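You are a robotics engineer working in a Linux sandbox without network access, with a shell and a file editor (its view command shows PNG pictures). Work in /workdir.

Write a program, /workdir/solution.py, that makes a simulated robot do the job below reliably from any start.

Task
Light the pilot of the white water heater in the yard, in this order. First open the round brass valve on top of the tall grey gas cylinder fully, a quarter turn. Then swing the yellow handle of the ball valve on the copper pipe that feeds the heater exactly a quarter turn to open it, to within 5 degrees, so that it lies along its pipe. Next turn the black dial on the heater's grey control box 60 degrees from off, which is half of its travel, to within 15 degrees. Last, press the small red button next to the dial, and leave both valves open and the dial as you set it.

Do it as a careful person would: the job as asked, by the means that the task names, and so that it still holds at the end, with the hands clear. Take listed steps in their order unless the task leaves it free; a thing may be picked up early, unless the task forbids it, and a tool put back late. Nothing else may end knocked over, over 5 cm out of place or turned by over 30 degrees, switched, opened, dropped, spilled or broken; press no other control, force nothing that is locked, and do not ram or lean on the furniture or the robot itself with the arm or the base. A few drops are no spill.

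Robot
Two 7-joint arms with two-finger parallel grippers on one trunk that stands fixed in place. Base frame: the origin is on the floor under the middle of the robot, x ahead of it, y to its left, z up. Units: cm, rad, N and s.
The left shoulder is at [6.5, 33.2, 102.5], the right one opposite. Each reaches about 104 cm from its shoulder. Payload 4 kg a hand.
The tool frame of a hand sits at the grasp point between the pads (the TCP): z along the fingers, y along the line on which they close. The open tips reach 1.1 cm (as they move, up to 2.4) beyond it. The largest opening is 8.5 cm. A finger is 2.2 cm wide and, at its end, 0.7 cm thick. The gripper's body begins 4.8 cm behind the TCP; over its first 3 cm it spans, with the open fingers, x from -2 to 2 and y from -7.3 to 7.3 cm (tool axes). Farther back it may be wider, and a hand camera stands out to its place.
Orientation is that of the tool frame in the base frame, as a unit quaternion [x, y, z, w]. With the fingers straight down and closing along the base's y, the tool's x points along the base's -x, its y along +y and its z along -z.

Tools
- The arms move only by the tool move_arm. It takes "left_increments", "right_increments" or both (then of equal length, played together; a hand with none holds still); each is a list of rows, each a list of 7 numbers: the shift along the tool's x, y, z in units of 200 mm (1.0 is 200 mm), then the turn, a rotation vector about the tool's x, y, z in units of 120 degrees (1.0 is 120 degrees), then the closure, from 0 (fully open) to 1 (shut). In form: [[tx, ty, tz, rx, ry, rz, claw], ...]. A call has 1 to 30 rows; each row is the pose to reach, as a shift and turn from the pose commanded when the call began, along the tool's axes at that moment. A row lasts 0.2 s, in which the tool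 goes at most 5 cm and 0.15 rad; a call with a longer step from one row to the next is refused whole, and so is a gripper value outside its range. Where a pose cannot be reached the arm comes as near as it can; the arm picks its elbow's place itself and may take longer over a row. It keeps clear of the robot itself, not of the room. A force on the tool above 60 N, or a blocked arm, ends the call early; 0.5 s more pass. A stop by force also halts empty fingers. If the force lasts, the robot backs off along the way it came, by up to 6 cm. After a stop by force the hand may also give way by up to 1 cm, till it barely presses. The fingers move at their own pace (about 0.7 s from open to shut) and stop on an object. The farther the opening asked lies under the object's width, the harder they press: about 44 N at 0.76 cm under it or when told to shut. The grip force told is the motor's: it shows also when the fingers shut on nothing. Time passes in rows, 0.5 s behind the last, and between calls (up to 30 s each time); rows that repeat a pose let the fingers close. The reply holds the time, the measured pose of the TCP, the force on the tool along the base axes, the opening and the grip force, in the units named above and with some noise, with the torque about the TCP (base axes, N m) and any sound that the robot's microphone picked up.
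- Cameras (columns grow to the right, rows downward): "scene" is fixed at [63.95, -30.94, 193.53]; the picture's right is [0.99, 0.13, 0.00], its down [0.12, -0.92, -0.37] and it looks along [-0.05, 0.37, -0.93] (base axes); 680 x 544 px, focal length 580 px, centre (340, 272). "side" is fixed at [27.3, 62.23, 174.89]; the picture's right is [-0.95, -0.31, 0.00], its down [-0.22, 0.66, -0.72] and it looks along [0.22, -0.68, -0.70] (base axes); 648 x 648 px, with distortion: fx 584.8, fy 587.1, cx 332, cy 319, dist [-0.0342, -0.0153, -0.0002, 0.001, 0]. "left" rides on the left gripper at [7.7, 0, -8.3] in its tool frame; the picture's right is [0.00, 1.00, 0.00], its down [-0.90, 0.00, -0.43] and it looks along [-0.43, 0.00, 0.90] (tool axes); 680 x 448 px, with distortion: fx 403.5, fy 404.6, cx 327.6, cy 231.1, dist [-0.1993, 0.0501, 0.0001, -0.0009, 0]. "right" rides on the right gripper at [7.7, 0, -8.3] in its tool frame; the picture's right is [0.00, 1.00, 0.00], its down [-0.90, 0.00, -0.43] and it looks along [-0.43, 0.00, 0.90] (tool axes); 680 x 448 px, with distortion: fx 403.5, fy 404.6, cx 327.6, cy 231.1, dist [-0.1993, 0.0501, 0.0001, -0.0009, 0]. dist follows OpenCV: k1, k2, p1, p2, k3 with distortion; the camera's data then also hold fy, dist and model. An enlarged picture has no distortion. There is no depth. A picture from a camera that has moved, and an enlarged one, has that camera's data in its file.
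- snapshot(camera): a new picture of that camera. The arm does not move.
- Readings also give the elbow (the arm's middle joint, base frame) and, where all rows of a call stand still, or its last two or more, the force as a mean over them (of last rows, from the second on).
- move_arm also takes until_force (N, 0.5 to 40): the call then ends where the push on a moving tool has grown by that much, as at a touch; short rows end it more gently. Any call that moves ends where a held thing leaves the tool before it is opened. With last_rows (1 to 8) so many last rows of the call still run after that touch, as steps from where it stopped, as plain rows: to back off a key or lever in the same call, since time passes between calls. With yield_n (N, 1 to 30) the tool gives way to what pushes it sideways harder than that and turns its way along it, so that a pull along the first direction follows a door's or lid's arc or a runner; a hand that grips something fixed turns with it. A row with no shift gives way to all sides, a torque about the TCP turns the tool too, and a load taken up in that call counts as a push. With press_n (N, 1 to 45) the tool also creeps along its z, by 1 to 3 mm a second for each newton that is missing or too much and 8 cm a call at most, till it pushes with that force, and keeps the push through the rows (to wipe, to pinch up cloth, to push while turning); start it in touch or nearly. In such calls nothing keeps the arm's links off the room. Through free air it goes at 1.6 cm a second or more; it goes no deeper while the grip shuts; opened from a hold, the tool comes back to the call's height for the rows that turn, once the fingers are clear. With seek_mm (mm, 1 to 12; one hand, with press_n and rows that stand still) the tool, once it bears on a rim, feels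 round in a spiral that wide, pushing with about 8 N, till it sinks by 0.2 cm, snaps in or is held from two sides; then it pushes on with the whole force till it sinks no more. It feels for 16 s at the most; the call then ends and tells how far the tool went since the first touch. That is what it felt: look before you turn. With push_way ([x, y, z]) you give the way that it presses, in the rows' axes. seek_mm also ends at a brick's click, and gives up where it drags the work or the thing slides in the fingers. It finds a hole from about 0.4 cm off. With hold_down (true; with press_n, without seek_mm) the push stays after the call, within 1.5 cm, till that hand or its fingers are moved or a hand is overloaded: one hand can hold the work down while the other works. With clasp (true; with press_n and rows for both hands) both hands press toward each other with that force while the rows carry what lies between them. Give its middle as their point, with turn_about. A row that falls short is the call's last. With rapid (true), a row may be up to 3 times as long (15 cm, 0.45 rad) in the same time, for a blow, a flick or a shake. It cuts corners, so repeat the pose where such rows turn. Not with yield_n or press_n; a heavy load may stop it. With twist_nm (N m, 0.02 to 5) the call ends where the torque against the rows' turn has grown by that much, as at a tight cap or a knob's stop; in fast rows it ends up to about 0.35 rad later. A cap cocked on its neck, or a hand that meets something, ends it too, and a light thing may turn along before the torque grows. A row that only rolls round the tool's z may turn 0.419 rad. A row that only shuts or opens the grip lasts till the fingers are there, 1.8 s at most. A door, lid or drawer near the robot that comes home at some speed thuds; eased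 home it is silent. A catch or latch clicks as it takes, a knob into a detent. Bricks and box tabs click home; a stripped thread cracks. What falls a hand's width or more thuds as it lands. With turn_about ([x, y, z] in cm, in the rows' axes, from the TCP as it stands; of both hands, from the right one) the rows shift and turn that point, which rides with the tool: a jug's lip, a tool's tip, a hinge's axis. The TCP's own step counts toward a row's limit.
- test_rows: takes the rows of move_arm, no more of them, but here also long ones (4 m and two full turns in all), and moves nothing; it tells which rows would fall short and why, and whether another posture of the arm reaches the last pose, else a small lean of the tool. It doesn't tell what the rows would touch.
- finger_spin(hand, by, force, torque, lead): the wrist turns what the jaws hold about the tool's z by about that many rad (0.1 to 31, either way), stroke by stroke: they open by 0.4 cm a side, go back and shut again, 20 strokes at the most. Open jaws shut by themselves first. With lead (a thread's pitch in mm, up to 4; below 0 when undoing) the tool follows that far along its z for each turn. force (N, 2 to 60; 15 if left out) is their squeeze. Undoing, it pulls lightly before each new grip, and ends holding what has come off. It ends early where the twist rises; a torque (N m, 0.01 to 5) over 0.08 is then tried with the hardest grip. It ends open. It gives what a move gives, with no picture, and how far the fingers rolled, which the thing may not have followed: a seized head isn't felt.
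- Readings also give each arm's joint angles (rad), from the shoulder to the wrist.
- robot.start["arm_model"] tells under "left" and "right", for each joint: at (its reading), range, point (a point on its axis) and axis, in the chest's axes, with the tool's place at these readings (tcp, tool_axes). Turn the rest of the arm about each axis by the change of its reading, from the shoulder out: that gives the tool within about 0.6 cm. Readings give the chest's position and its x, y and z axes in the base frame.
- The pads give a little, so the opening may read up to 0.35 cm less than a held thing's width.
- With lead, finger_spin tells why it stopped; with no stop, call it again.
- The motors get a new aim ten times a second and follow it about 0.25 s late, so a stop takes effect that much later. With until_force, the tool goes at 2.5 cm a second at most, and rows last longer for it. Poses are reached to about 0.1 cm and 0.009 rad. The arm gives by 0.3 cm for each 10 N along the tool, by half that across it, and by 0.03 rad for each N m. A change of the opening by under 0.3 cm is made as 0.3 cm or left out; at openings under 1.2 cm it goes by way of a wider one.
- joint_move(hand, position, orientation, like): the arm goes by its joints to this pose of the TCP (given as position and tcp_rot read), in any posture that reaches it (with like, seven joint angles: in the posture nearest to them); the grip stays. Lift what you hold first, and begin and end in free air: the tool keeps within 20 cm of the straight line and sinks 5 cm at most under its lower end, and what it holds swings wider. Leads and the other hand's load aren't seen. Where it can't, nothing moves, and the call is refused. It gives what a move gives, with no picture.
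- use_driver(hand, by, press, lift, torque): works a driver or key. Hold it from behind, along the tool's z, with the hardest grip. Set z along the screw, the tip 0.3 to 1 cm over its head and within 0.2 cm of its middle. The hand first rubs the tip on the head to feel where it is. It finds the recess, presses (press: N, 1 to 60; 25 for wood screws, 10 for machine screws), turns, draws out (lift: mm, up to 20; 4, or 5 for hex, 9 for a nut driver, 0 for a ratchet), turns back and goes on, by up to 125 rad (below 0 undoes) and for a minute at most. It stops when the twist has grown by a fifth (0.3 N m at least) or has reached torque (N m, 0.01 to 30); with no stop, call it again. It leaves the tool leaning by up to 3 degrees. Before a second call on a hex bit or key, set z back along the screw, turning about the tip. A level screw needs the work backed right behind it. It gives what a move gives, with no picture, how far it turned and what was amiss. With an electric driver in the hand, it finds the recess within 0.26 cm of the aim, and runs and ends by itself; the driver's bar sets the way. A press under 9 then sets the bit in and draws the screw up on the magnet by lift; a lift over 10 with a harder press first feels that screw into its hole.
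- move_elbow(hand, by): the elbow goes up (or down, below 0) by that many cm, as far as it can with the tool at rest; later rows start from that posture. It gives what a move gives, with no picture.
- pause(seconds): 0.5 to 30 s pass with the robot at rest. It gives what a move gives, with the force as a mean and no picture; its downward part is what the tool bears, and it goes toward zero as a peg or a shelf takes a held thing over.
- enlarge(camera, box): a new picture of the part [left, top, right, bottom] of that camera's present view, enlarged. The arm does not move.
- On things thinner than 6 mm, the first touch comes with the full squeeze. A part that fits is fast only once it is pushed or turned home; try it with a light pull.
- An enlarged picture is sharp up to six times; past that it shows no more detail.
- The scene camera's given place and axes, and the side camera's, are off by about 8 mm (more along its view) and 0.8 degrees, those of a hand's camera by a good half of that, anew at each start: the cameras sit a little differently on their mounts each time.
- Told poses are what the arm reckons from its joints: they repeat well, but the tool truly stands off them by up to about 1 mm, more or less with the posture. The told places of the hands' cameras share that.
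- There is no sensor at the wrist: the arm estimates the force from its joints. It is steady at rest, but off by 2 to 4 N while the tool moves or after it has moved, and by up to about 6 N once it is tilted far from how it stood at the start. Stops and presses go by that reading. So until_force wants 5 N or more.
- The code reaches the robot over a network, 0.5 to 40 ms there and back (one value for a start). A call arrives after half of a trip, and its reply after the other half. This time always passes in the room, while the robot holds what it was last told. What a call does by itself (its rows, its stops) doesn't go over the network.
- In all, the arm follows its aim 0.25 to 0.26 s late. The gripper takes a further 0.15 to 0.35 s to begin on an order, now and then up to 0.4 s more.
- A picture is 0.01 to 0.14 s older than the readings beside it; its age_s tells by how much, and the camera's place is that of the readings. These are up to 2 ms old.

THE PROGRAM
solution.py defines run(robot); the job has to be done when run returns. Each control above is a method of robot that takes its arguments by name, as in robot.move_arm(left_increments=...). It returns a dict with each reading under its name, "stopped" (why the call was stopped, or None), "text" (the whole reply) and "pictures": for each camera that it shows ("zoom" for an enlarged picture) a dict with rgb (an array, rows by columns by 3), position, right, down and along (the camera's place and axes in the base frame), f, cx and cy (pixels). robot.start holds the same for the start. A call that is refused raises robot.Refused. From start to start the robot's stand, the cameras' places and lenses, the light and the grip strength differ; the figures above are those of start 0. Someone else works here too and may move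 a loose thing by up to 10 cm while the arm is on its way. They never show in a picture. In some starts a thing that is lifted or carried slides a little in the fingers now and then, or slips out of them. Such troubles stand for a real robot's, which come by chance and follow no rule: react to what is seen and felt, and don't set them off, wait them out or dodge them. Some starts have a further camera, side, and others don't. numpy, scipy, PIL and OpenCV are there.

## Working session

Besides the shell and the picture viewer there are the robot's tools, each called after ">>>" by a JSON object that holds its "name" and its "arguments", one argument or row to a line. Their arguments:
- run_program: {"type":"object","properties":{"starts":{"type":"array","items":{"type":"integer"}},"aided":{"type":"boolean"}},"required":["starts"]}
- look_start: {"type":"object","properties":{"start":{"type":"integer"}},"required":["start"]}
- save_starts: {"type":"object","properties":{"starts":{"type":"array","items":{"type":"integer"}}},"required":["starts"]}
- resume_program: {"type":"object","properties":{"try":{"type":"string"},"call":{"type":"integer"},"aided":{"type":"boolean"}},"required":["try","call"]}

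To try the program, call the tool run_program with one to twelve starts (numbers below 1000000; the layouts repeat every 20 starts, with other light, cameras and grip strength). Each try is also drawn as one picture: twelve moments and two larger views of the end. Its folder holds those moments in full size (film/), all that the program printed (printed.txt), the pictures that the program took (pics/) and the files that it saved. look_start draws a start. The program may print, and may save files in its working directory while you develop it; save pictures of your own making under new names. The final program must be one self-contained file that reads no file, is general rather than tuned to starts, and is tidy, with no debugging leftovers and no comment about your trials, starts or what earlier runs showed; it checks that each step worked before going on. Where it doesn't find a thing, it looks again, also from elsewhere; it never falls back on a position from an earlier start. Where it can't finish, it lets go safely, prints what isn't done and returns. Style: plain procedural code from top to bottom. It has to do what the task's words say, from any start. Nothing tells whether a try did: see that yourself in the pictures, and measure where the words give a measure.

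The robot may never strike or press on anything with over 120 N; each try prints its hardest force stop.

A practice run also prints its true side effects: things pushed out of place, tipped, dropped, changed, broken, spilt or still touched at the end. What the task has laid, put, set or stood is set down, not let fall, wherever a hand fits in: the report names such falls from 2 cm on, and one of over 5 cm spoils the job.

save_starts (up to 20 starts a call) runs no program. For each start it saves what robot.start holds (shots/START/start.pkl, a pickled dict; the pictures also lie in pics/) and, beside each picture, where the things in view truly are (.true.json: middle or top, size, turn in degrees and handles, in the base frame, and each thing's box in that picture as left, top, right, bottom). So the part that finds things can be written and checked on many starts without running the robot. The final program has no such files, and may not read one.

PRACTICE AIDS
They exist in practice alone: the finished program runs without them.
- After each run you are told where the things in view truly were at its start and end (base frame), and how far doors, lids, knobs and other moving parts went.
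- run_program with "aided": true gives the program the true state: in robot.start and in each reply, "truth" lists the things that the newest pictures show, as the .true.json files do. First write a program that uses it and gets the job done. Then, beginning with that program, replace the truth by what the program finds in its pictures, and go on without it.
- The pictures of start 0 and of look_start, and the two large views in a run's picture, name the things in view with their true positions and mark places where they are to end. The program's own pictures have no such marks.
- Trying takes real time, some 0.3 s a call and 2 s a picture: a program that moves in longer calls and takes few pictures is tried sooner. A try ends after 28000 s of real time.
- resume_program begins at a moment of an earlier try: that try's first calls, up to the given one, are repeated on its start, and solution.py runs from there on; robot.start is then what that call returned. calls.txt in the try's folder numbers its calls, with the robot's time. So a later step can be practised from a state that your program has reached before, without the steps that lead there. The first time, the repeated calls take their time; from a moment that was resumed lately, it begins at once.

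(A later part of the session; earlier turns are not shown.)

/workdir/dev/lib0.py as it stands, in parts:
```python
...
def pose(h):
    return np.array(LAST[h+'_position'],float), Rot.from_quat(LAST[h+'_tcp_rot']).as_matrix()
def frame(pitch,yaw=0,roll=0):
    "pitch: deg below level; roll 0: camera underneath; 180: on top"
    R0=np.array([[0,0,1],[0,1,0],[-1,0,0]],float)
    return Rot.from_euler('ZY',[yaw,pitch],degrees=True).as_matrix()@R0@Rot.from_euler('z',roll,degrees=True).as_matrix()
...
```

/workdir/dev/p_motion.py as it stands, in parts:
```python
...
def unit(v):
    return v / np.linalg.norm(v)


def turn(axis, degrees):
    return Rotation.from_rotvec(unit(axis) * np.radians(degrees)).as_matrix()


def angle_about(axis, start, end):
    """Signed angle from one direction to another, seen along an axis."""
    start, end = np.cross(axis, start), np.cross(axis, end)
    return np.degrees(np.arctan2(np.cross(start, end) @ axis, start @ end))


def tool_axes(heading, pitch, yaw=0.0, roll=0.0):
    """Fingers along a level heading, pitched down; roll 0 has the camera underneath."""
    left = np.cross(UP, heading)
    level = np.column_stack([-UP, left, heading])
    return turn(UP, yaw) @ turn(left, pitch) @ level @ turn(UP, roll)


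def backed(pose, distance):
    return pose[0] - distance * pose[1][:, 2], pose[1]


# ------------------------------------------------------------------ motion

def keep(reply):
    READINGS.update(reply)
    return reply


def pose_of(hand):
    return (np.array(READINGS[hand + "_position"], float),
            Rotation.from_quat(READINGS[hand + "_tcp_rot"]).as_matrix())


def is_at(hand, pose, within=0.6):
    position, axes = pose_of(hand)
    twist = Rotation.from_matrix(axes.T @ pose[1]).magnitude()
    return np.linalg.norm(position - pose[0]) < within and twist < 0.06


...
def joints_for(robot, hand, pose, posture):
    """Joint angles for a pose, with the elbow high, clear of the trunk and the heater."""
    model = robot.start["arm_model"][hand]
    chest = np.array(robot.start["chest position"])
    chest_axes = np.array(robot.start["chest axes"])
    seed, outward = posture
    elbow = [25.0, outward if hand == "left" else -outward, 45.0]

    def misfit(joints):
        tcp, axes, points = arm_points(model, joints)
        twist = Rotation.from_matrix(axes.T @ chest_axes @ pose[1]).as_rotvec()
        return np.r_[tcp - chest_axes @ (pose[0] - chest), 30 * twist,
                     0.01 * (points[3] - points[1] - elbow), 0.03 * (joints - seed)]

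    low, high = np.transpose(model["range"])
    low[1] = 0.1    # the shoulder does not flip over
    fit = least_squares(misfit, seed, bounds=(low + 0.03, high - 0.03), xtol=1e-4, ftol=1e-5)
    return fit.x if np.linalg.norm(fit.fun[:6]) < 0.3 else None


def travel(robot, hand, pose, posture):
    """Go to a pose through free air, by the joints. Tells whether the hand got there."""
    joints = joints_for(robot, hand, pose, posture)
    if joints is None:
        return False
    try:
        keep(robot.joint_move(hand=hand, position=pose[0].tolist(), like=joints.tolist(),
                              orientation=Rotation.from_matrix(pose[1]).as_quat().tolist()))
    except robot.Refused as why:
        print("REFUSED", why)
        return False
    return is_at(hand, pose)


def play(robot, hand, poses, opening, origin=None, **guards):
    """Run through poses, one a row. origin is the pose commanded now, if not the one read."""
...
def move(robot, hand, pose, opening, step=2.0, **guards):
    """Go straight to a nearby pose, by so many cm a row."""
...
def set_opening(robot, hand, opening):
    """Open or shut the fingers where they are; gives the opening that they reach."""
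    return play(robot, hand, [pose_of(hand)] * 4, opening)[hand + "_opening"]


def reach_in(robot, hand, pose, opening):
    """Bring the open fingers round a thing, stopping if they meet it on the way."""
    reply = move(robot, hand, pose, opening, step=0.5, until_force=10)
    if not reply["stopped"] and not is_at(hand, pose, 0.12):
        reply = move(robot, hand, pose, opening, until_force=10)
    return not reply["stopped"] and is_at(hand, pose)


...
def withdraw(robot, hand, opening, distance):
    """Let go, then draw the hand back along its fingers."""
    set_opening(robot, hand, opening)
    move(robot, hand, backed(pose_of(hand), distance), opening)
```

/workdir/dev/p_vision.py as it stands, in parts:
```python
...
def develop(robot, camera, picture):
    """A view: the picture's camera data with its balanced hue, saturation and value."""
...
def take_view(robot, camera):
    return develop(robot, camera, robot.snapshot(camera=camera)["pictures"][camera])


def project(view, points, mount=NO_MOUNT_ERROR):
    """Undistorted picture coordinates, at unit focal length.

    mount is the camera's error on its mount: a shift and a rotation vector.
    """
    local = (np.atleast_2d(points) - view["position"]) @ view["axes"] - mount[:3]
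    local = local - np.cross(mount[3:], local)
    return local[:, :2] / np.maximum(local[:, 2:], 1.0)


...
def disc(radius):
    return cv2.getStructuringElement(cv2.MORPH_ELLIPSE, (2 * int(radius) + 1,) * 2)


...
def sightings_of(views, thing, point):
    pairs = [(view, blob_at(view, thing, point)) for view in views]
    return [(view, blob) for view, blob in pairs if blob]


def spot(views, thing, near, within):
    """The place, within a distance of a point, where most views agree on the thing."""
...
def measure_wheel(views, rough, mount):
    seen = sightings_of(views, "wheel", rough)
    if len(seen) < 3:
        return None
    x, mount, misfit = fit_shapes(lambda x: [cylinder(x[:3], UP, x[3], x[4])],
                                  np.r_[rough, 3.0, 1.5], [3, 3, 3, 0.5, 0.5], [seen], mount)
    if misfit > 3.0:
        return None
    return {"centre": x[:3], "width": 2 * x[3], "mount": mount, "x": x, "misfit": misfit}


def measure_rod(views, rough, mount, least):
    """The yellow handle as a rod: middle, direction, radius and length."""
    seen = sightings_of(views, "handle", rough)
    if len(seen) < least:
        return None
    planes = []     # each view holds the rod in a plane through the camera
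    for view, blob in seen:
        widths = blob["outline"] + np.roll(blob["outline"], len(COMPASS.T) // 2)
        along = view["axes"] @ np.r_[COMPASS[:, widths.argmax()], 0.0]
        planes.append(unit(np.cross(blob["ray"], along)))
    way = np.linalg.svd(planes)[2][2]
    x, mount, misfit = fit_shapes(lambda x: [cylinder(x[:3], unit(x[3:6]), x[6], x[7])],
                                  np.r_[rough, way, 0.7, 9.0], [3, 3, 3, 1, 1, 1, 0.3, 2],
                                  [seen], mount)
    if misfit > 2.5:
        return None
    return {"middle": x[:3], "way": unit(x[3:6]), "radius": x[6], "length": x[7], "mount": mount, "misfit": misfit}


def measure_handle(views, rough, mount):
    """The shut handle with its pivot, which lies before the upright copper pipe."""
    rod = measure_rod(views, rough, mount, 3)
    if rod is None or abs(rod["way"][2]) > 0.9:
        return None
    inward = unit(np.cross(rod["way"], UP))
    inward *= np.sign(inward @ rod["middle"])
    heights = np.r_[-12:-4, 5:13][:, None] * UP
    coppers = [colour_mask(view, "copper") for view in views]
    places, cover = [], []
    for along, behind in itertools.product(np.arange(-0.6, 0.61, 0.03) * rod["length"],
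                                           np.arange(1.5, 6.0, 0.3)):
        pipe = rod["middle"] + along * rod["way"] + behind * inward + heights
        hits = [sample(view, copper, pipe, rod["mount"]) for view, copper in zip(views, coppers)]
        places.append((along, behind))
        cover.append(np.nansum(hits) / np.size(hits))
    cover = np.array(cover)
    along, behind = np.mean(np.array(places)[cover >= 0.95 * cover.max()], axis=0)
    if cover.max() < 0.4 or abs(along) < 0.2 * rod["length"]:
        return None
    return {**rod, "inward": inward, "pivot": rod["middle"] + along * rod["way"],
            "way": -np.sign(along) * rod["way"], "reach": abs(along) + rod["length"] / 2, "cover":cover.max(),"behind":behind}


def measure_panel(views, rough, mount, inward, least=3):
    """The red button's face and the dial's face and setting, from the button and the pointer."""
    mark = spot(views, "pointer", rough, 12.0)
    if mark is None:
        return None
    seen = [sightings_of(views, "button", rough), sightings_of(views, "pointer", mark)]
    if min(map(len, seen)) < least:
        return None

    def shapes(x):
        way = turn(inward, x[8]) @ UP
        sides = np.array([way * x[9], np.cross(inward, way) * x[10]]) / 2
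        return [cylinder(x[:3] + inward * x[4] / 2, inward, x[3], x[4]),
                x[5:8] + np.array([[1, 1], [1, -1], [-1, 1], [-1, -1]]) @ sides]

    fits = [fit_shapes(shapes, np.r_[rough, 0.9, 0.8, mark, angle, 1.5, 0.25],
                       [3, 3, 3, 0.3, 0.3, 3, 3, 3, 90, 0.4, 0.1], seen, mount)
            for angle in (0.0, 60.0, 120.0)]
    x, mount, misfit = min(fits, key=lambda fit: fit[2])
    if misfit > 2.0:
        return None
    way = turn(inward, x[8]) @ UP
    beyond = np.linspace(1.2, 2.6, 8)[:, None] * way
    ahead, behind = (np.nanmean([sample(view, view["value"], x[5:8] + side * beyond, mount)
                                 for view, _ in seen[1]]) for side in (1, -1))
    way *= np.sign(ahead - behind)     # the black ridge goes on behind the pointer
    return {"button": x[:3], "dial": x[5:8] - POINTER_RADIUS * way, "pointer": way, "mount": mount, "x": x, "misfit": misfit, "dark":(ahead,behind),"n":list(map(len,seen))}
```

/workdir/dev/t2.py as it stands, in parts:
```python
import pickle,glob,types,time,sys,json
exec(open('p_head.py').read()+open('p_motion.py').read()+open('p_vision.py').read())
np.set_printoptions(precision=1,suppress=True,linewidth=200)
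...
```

```bash
cd /workdir/dev; mkdir -p old; cp p_*.py old/
cat > p_head.py <<'E'
"""Light the water heater's pilot: cylinder valve, ball valve, dial, button.

Lengths are in cm and angles in degrees. A pose is (position, 3x3 axes) of a TCP
in the base frame.
"""
import itertools

import cv2
import numpy as np
from scipy.optimize import least_squares
from scipy.spatial.transform import Rotation

AHEAD = np.array([1.0, 0.0, 0.0])
UP = np.array([0.0, 0.0, 1.0])
FULL_OPENING = 8.5
TIP_REACH = 2.35        # nearly shut fingertips, beyond the TCP
FINGER_HALF_WIDTH = 1.1
APPROACH = 6.0          # length of the straight way into and out of a grip
CREEP = 1.5             # step in which a valve's stop is felt for
FIRM = 0.8              # rise of torque, N m, that shows the stop
ATTEMPTS = 3

# The hand that works each thing, and its arm's posture: the joint angles (rad) from which
# the inverse kinematics starts, and how far to the left the elbow is drawn.
HANDS = {"wheel": "right", "handle": "right", "button": "left"}
POSTURES = {"wheel": ([0.0, 0.5, -0.3, 1.2, 0.3, 0.7, -0.2], 0.0),
            "handle": ([0.7, 1.1, -0.5, 1.9, -1.0, -1.3, 0.0], -12.0),
            "button": ([-0.8, 0.5, -1.3, 2.2, 1.6, 0.9, 1.3], 25.0)}
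# Where that hand searches from: x, y, z, pitch, yaw, roll.
LOOKOUTS = {"wheel": [(56, -12, 126, 35, -10, 180), (56, -40, 126, 35, 15, 180),
                      (54, -26, 134, 42, 10, 180)],
            "handle": [(48, -10, 116, 50, 10, 180), (44, -12, 100, 50, 20, 180),
                       (42, 5, 100, 50, -10, 180)],
            "button": [(44, 18, 110, 62, 20, 0), (44, 32, 110, 65, -5, 0),
                       (42, 26, 106, 68, 5, 0)]}
# How it looks at the thing once found: height of the aim over it, distance, pitch, yaw, roll.
LOOKS = {"wheel": [(0, 22, 40, 0, 180), (0, 11, 42, 30, 180), (0, 11, 50, 0, 255),
                   (0, 11, 50, 0, 105), (0, 11, 42, -30, 180)],
         "handle": [(0, 24, 50, 0, 180), (0, 12, 30, -20, 160), (0, 12, 28, 0, 200),
                    (0, 12, 38, 10, 270)],
         "button": [(0, 18, 55, 15, 0), (3, 12, 42, 35, 45), (3, 12, 68, 10, 0),
                    (3, 12, 54, 5, -50), (3, 12, 50, 10, 0)]}

# Hue from, hue to, least saturation and least value.
COLOURS = {"wheel": (34, 56, 0.33, 0.10), "handle": (42, 64, 0.42, 0.15),
           "button": (-18, 11, 0.42, 0.15), "copper": (8, 33, 0.45, 0.08)}
# Least and greatest (width, length) that each thing shows from any side.
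SIZES = {"wheel": ((3.0, 5.0), (7.8, 8.5)), "handle": ((0.9, 4.0), (2.6, 12.0)),
         "button": ((0.6, 1.2), (2.8, 3.0)), "pointer": ((0.08, 0.7), (0.7, 2.2))}
POINTER_RADIUS = 1.3    # from the dial's axis to the middle of its white mark

COMPASS = np.array([f(np.arange(48) * np.pi / 24) for f in (np.cos, np.sin)])
MOUNT_SPREAD = [0.3, 0.3, 0.5, 0.006, 0.006, 0.006]

READINGS = {}           # the robot's latest reply


class Unfinished(Exception):
    """A step could not be done or could not be confirmed."""


E
python3 - <<'E'
s=open('old/p_motion.py').read()
s=s.replace('''def backed(pose, distance):
    return pose[0] - distance * pose[1][:, 2], pose[1]
''','''def backed(pose, distance):
    return pose[0] - distance * pose[1][:, 2], pose[1]


def edge_pose(point, axes):
    """The pose that has the fingertips' edge, on the side away from the camera, at a point."""
    return point + axes @ [FINGER_HALF_WIDTH, 0.0, -TIP_REACH], axes
''')
s=s.replace('''    seed, outward = posture
    elbow = [25.0, outward if hand == "left" else -outward, 45.0]
''','''    seed, leftward = posture
    elbow = [25.0, leftward, 45.0]
''')
s=s.replace('''def travel(robot, hand, pose, posture):
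    """Go to a pose through free air, by the joints. Tells whether the hand got there."""
    joints = joints_for(robot, hand, pose, posture)
''','''def travel(robot, thing, pose):
    """Take the thing's hand to a pose through free air. Tells whether it got there."""
    hand = HANDS[thing]
    joints = joints_for(robot, hand, pose, POSTURES[thing])
''')
s=s.replace('''    except robot.Refused as why:
        print("REFUSED", why)
        return False
    return is_at(hand, pose)
''','''    except robot.Refused:
        return False
    return is_at(hand, pose)


def go_to_lookout(robot, thing, lookout):
    return travel(robot, thing, (np.array(lookout[:3], float), tool_axes(AHEAD, *lookout[3:])))
''')
i=s.index('def reach_in')
s=s[:i]+'''def withdraw(robot, hand, opening, distance=APPROACH):
    """Let go, then draw the hand back along its fingers."""
    set_opening(robot, hand, opening)
    move(robot, hand, backed(pose_of(hand), distance), opening)


def grasp(robot, thing, pose, opening, least, most):
    """Take hold of a fixed thing of such a width, with the hand centred on it.

    Draws back and gives False if the fingers meet it on their way in, or miss it.
    """
    hand = HANDS[thing]
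    if not travel(robot, thing, backed(pose, APPROACH)):
        return False
    set_opening(robot, hand, opening)
    reply = move(robot, hand, pose, opening, step=0.5, until_force=10)
    if not reply["stopped"] and not is_at(hand, pose, 0.12):
        reply = move(robot, hand, pose, opening, until_force=10)
    before, axes = pose_of(hand)
    if reply["stopped"] or not is_at(hand, pose) or not least < set_opening(robot, hand, 0) < most:
        withdraw(robot, hand, opening)
        return False
    shift = axes[:, 1] * ((pose_of(hand)[0] - before) @ axes[:, 1])
    play(robot, hand, [(before + shift, axes)] * 2, 0, origin=(before, axes))
    return True


def swing(robot, hand, path, start, end, opening, **guards):
    """Follow the poses path(angle) from one angle to another. Tells whether nothing stopped it."""
    count = int(min(abs(end - start) / 2 + 1, 28))
    poses = [path(angle) for angle in np.linspace(start, end, count + 1)[1:]]
    reply = play(robot, hand, poses + poses[-1:] * 2, opening, origin=path(start), **guards)
    return not reply["stopped"]


def creep_to_stop(robot, hand, path, start, end, opening, pivot, axis):
    """Swing on in small steps, weighing the load at rest. Tells whether a stop was met."""
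    least = np.inf
    for angle in np.arange(start, end, CREEP):
        if not swing(robot, hand, path, angle, angle + CREEP, opening):
            return False
        lever = (pose_of(hand)[0] - pivot) / 100
        load = -axis @ (np.cross(lever, READINGS[hand + "_force"]) + READINGS[hand + "_ft_torque"])
        least = min(least, load)
        if load - least > FIRM:
            return True
    return False


'''
open('p_motion.py','w').write(s)

s=open('old/p_vision.py').read()
s=s.replace('def project(view, points, mount=NO_MOUNT_ERROR):','def project(view, points, mount):')
s=s.replace('''    return {"centre": x[:3], "width": 2 * x[3], "mount": mount, "x": x, "misfit": misfit}''','''    return {"centre": x[:3], "width": 2 * x[3], "mount": mount}''')
s=s.replace('''def measure_rod(views, rough, mount, least):
    """The yellow handle as a rod: middle, direction, radius and length."""
    seen = sightings_of(views, "handle", rough)
    if len(seen) < least:''','''def measure_rod(views, rough, mount):
    """The yellow handle as a rod: middle, direction and length."""
    seen = sightings_of(views, "handle", rough)
    if len(seen) < 3:''')
s=s.replace('''    return {"middle": x[:3], "way": unit(x[3:6]), "radius": x[6], "length": x[7], "mount": mount, "misfit": misfit}''','''    return {"middle": x[:3], "way": unit(x[3:6]), "length": x[7], "mount": mount}''')
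s=s.replace('measure_rod(views, rough, mount, 3)','measure_rod(views, rough, mount)')
s=s.replace('''    return {**rod, "inward": inward, "pivot": rod["middle"] + along * rod["way"],
            "way": -np.sign(along) * rod["way"], "reach": abs(along) + rod["length"] / 2, "cover":cover.max(),"behind":behind}''','''    return {**rod, "inward": inward, "way": -np.sign(along) * rod["way"], "offset": abs(along)}''')
s=s.replace('''    """The shut handle with its pivot, which lies before the upright copper pipe."""''','''    """The shut handle, with the offset of its middle from its pivot on the upright pipe."""''')
s=s.replace('def measure_panel(views, rough, mount, inward, least=3):','def measure_panel(views, rough, mount, inward):').replace('if min(map(len, seen)) < least:','if min(map(len, seen)) < 3:')
s=s.replace(''', "mount": mount, "x": x, "misfit": misfit, "dark":(ahead,behind),"n":list(map(len,seen))}''',''',
            "mount": mount}''')
s=s.rstrip('\n')+'\n\n\n'
open('p_vision.py','w').write(s)
E
cat > p_steps.py <<'E'
# ----------------------------------------------------------------- looking

def find(robot, views, thing):
    """Roughly where a thing is. Adds views from the lookouts until three agree on it."""
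    lookouts = list(LOOKOUTS[thing])
    while True:
        place = spot(views, thing, np.array(robot.start["chest position"]), 130.0)
        if place is not None and len(sightings_of(views, thing, place)) >= (3 if lookouts else 2):
            return place
        if not lookouts:
            raise Unfinished(f"the {thing} was not found")
        if go_to_lookout(robot, thing, lookouts.pop(0)):
            views.append(take_view(robot, HANDS[thing]))


def go_to_look(robot, thing, place, look):
    above, distance, *angles = look
    return travel(robot, thing, backed((place + above * UP, tool_axes(AHEAD, *angles)), distance))


def examine(robot, thing, place, measure, *known):
    """Look closely at a thing from several sides and measure it; if that fails, from others."""
    set_opening(robot, HANDS[thing], FULL_OPENING)
    for attempt in range(ATTEMPTS):
        views = []
        for look in np.array(LOOKS[thing]) + attempt * np.array([0, 2, 4, 5, -10]):
            if go_to_look(robot, thing, place, look):
                views.append(take_view(robot, HANDS[thing]))
                nearer = spot(views, thing, place, 8.0)
                place = place if nearer is None else nearer
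        measured = measure(views, place, *known)
        if measured:
            return measured
    raise Unfinished(f"the {thing} could not be seen well enough")


def shows_new_flame(before, after):
    """Whether a bright, bluish patch has come up between two views from one pose."""
    brighter = after["value"] > cv2.dilate(before["value"], disc(4)) + 0.25
    bluish = (after["hue"] > 150) & (after["hue"] < 260)
    return np.count_nonzero(brighter & bluish) >= 10


# ------------------------------------------------------------------- steps

def open_cylinder(robot, place):
    """Turn the cylinder's wheel anticlockwise to its stop, stroke by stroke. Gives the wheel."""
    hand, axes = HANDS["wheel"], tool_axes(AHEAD, 45, -25, 180)

    def path(angle):
        return wheel["centre"] + 0.3 * UP, turn(UP, angle) @ axes

    wheel = examine(robot, "wheel", place, measure_wheel, np.zeros(6))
    turned = 0.0
    for _ in range(2 * ATTEMPTS):
        if not grasp(robot, "wheel", path(0), FULL_OPENING, wheel["width"] - 1, wheel["width"] + 1):
            wheel = examine(robot, "wheel", wheel["centre"], measure_wheel, np.zeros(6))
            continue
        free = np.clip(80 - turned, 0, 50)
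        at_stop = (swing(robot, hand, path, 0, free, 0, twist_nm=1.5) and free < 50
                   and creep_to_stop(robot, hand, path, free, 55, 0, wheel["centre"], UP))
        turned += angle_about(UP, axes[:, 1], pose_of(hand)[1][:, 1])
        withdraw(robot, hand, FULL_OPENING)
        if at_stop and turned > 88:
            withdraw(robot, hand, FULL_OPENING, 12.0)
            return wheel
    raise Unfinished(f"no stop was felt a quarter turn on; the hand turned {turned:.0f} degrees")


def open_ball_valve(robot, place, mount):
    """Swing the handle anticlockwise until it lies along its pipe. Gives the way it faces."""
    hand = HANDS["handle"]
    go_to_lookout(robot, "handle", LOOKOUTS["handle"][0])
    handle = examine(robot, "handle", place, measure_handle, mount)
    inward, offset = handle["inward"], handle["offset"]
    pivot = handle["middle"] - offset * handle["way"]
    shut = unit(handle["way"] * [1, 1, 0])
    fingers = tool_axes(inward, 25)[:, 2]

    def path(angle):    # the fingers keep their slope and push the rod round like a fork
        way = turn(-inward, angle) @ shut
        across = unit(np.cross(fingers, way))
        return (pivot + (offset + handle["length"] / 4) * way - fingers,
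                np.column_stack([np.cross(across, fingers), across, fingers]))

    angle = angle_about(-inward, shut, handle["way"])
    for _ in range(ATTEMPTS):
        if grasp(robot, "handle", path(angle), 4.5, 0.9, 2.2):
            loose = READINGS[hand + "_opening"] + 0.35
            set_opening(robot, hand, loose)
            free = max(angle, 82)
            if swing(robot, hand, path, angle, free, loose, until_force=20):
                creep_to_stop(robot, hand, path, free, 100, loose, pivot, -inward)
            withdraw(robot, hand, 4.5)
        middle = pivot + offset * turn(-inward, 90) @ shut
        rod = examine(robot, "handle", middle, measure_rod, handle["mount"])
        way = rod["way"] * np.sign(rod["way"] @ (rod["middle"] - pivot))
        angle, pivot = angle_about(-inward, shut, way), rod["middle"] - offset * way
        if abs(angle - 90) < 3:
            go_to_lookout(robot, "handle", LOOKOUTS["handle"][0])
            return inward
    raise Unfinished(f"the handle stands at {angle:.0f} degrees")


def set_dial(robot, place, inward):
    """Turn the dial 60 degrees clockwise by its ridge. Gives the panel as it is then."""
    hand = HANDS["button"]

    def path(angle):
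        return edge_pose(panel["dial"] + 1.3 * inward, turn(inward, angle) @ tool_axes(inward, 45))

    panel = examine(robot, "button", place, measure_panel, np.zeros(6), inward)
    off = angle = angle_about(inward, UP, panel["pointer"])
    for _ in range(ATTEMPTS):
        if grasp(robot, "button", path(angle), 3.4, 0.5, 1.6):
            swing(robot, hand, path, angle, off + 60, 0, twist_nm=1.5)
            withdraw(robot, hand, 3.4)
        panel = examine(robot, "button", panel["button"], measure_panel, panel["mount"], inward)
        angle = angle_about(inward, UP, panel["pointer"])
        if abs(angle - off - 60) < 7:
            return panel
    raise Unfinished(f"the dial stands {angle - off:.0f} degrees from off")


def press_button(robot, panel, inward):
    """Press the button with the shut fingertips, leaning away from the dial, and see it light."""
    hand, axes = HANDS["button"], turn(inward, 60) @ tool_axes(inward, 45)
    watched = panel["button"]
    go_to_look(robot, "button", watched, LOOKS["button"][0])
    unlit = take_view(robot, hand)
    for attempt in range(ATTEMPTS):
        if attempt:
            panel = examine(robot, "button", panel["button"], measure_panel, panel["mount"], inward)
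        ready = edge_pose(panel["button"] - inward, axes)
        set_opening(robot, hand, 0)
        if not travel(robot, "button", backed(ready, 4.0)):
            continue
        if not move(robot, hand, ready, 0, step=0.5, until_force=10)["stopped"]:
            move(robot, hand, (ready[0] + 2.2 * inward, axes), 0, step=0.08, until_force=10)
            move(robot, hand, (pose_of(hand)[0] + 0.12 * inward, axes), 0)
            keep(robot.pause(seconds=3))
            move(robot, hand, ready, 0)
        withdraw(robot, hand, 0)
        set_opening(robot, hand, FULL_OPENING)
        if (go_to_look(robot, "button", watched, LOOKS["button"][0])
                and shows_new_flame(unlit, take_view(robot, hand))):
            return
    raise Unfinished("no pilot flame was seen")


def run(robot):
    keep(robot.start)
    to_do = ["open the cylinder valve", "open the ball valve", "set the dial", "light the pilot"]
    try:
        views = [develop(robot, camera, picture)
                 for camera, picture in robot.start["pictures"].items()]
        places = {thing: find(robot, views, thing) for thing in ("button", "wheel", "handle")}
        go_to_look(robot, "button", places["button"], LOOKS["button"][0])

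        wheel = open_cylinder(robot, places["wheel"])
        to_do.pop(0)
        inward = open_ball_valve(robot, places["handle"], wheel["mount"])
        to_do.pop(0)
        panel = set_dial(robot, places["button"], inward)
        to_do.pop(0)
        press_button(robot, panel, inward)
        print("Done: both valves are open, the dial is set and the pilot burns.")
    except (Unfinished, robot.Refused) as why:
        for hand in ("left", "right"):
            withdraw(robot, hand, min(READINGS[hand + "_opening"] + 2.5, FULL_OPENING))
        print(f"Stopped: {why}. Not done: {', '.join(to_do)}.")
E
cat > dbg2.py <<'E'


# ---- development trace
np.set_printoptions(precision=2, suppress=True, linewidth=220)
_log = open('trace.txt', 'w')
def _trace(name, loud):
    f = globals()[name]
    def g(*a, **k):
        r = f(*a, **k)
        h = 'left' if 'button' in [x for x in a if isinstance(x, str)] or 'left' in [x for x in a if isinstance(x, str)] else 'right'
        short = r
        if name == 'fit_shapes': short = (r[0], round(r[2], 2), [len(s) for s in a[3]])
        if name in ('play',): short = (r['stopped'] or '')[:70], r.get('heard')
        line = '%s %s t=%s %s F%s T%s op%s -> %s' % (name, [x if isinstance(x, str) else round(float(x), 1) for x in a if isinstance(x, (str, float, int))], READINGS.get('time'), READINGS.get(h + '_position'), READINGS.get(h + '_force'), READINGS.get(h + '_ft_torque'), READINGS.get(h + '_opening'), short)
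        _log.write(line + '\n'); _log.flush()
        if loud and (r is None or r is False): print('!', line[:150])
        return r
    globals()[name] = g
for _n in 'find examine fit_shapes play creep_to_stop angle_about'.split(): _trace(_n, False)
for _n in 'travel grasp swing measure_wheel measure_rod measure_handle measure_panel shows_new_flame'.split(): _trace(_n, True)
E
cat > build.sh <<'E'
#!/bin/sh
cd /workdir/dev; cat p_head.py p_motion.py p_vision.py p_steps.py "$@" > ../solution.py; python3 -m py_compile ../solution.py; rm -rf ../__pycache__
E
chmod +x build.sh; ./build.sh dbg2.py; python3 -m pyflakes ../solution.py 2>&1 | head
```

```text
python3.13: No module named pyflakes
```

>>> {"name": "run_program", "arguments": {
  "starts": [10]
}}

```text
start 10: the program ran to its end; ended at 256 s after 124 calls; force stops 0; side effects: none; picture: runs/009_start10/film.png
truly, at the start (base frame, cm): gas cylinder valve middle [82.0, -20.0, 108.0], turned to 0.0 degrees (shut 0.0, open 90.0); water heater gas cock middle [58.9, 9.5, 70.0], turned to -0.0 degrees (shut 0.0, open 90.0); water heater dial middle [58.0, 39.5, 95.0], turned to -0.0 degrees (shut 0.0, open 120.0); pilot button middle [58.4, 35.2, 89.5], slid to -0.0 (shut 0.0, open 0.4)
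truly, at the end (base frame, cm): gas cylinder valve middle [82.0, -20.0, 108.0], turned to 90.0 degrees (shut 0.0, open 90.0); water heater gas cock middle [58.9, 13.0, 73.5], turned to 90.0 degrees (shut 0.0, open 90.0); water heater dial middle [58.0, 39.5, 95.0], turned to 61.9 degrees (shut 0.0, open 120.0); pilot button middle [58.4, 35.2, 89.5], slid to -0.0 (shut 0.0, open 0.4); yard door bolt middle [61.7, 70.0, 85.0], slid to 0.0 (shut 3.5, open 0.0)
truly, parts that move: gas cylinder valve turns from 0 (shut) to 90 (open) degrees: 0 at the start, 0 to 90 on the way, 90 at the end; water heater gas cock turns from 0 (shut) to 90 (open) degrees: -0 at the start, -0 to 90 on the way, 90 at the end; water heater dial turns from 0 (shut) to 120 (open) degrees: -0 at the start, -0 to 61.9 on the way, 61.9 at the end; pilot button slides from 0 (shut) to 4 (open) mm: -0 at the start, -0 to 4 on the way, -0 at the end; yard door bolt slides from 35 (shut) to 0 (open) mm: 0 at the start, 0 to 0 on the way, 0 at the end
Done: both valves are open, the dial is set and the pilot burns.
```

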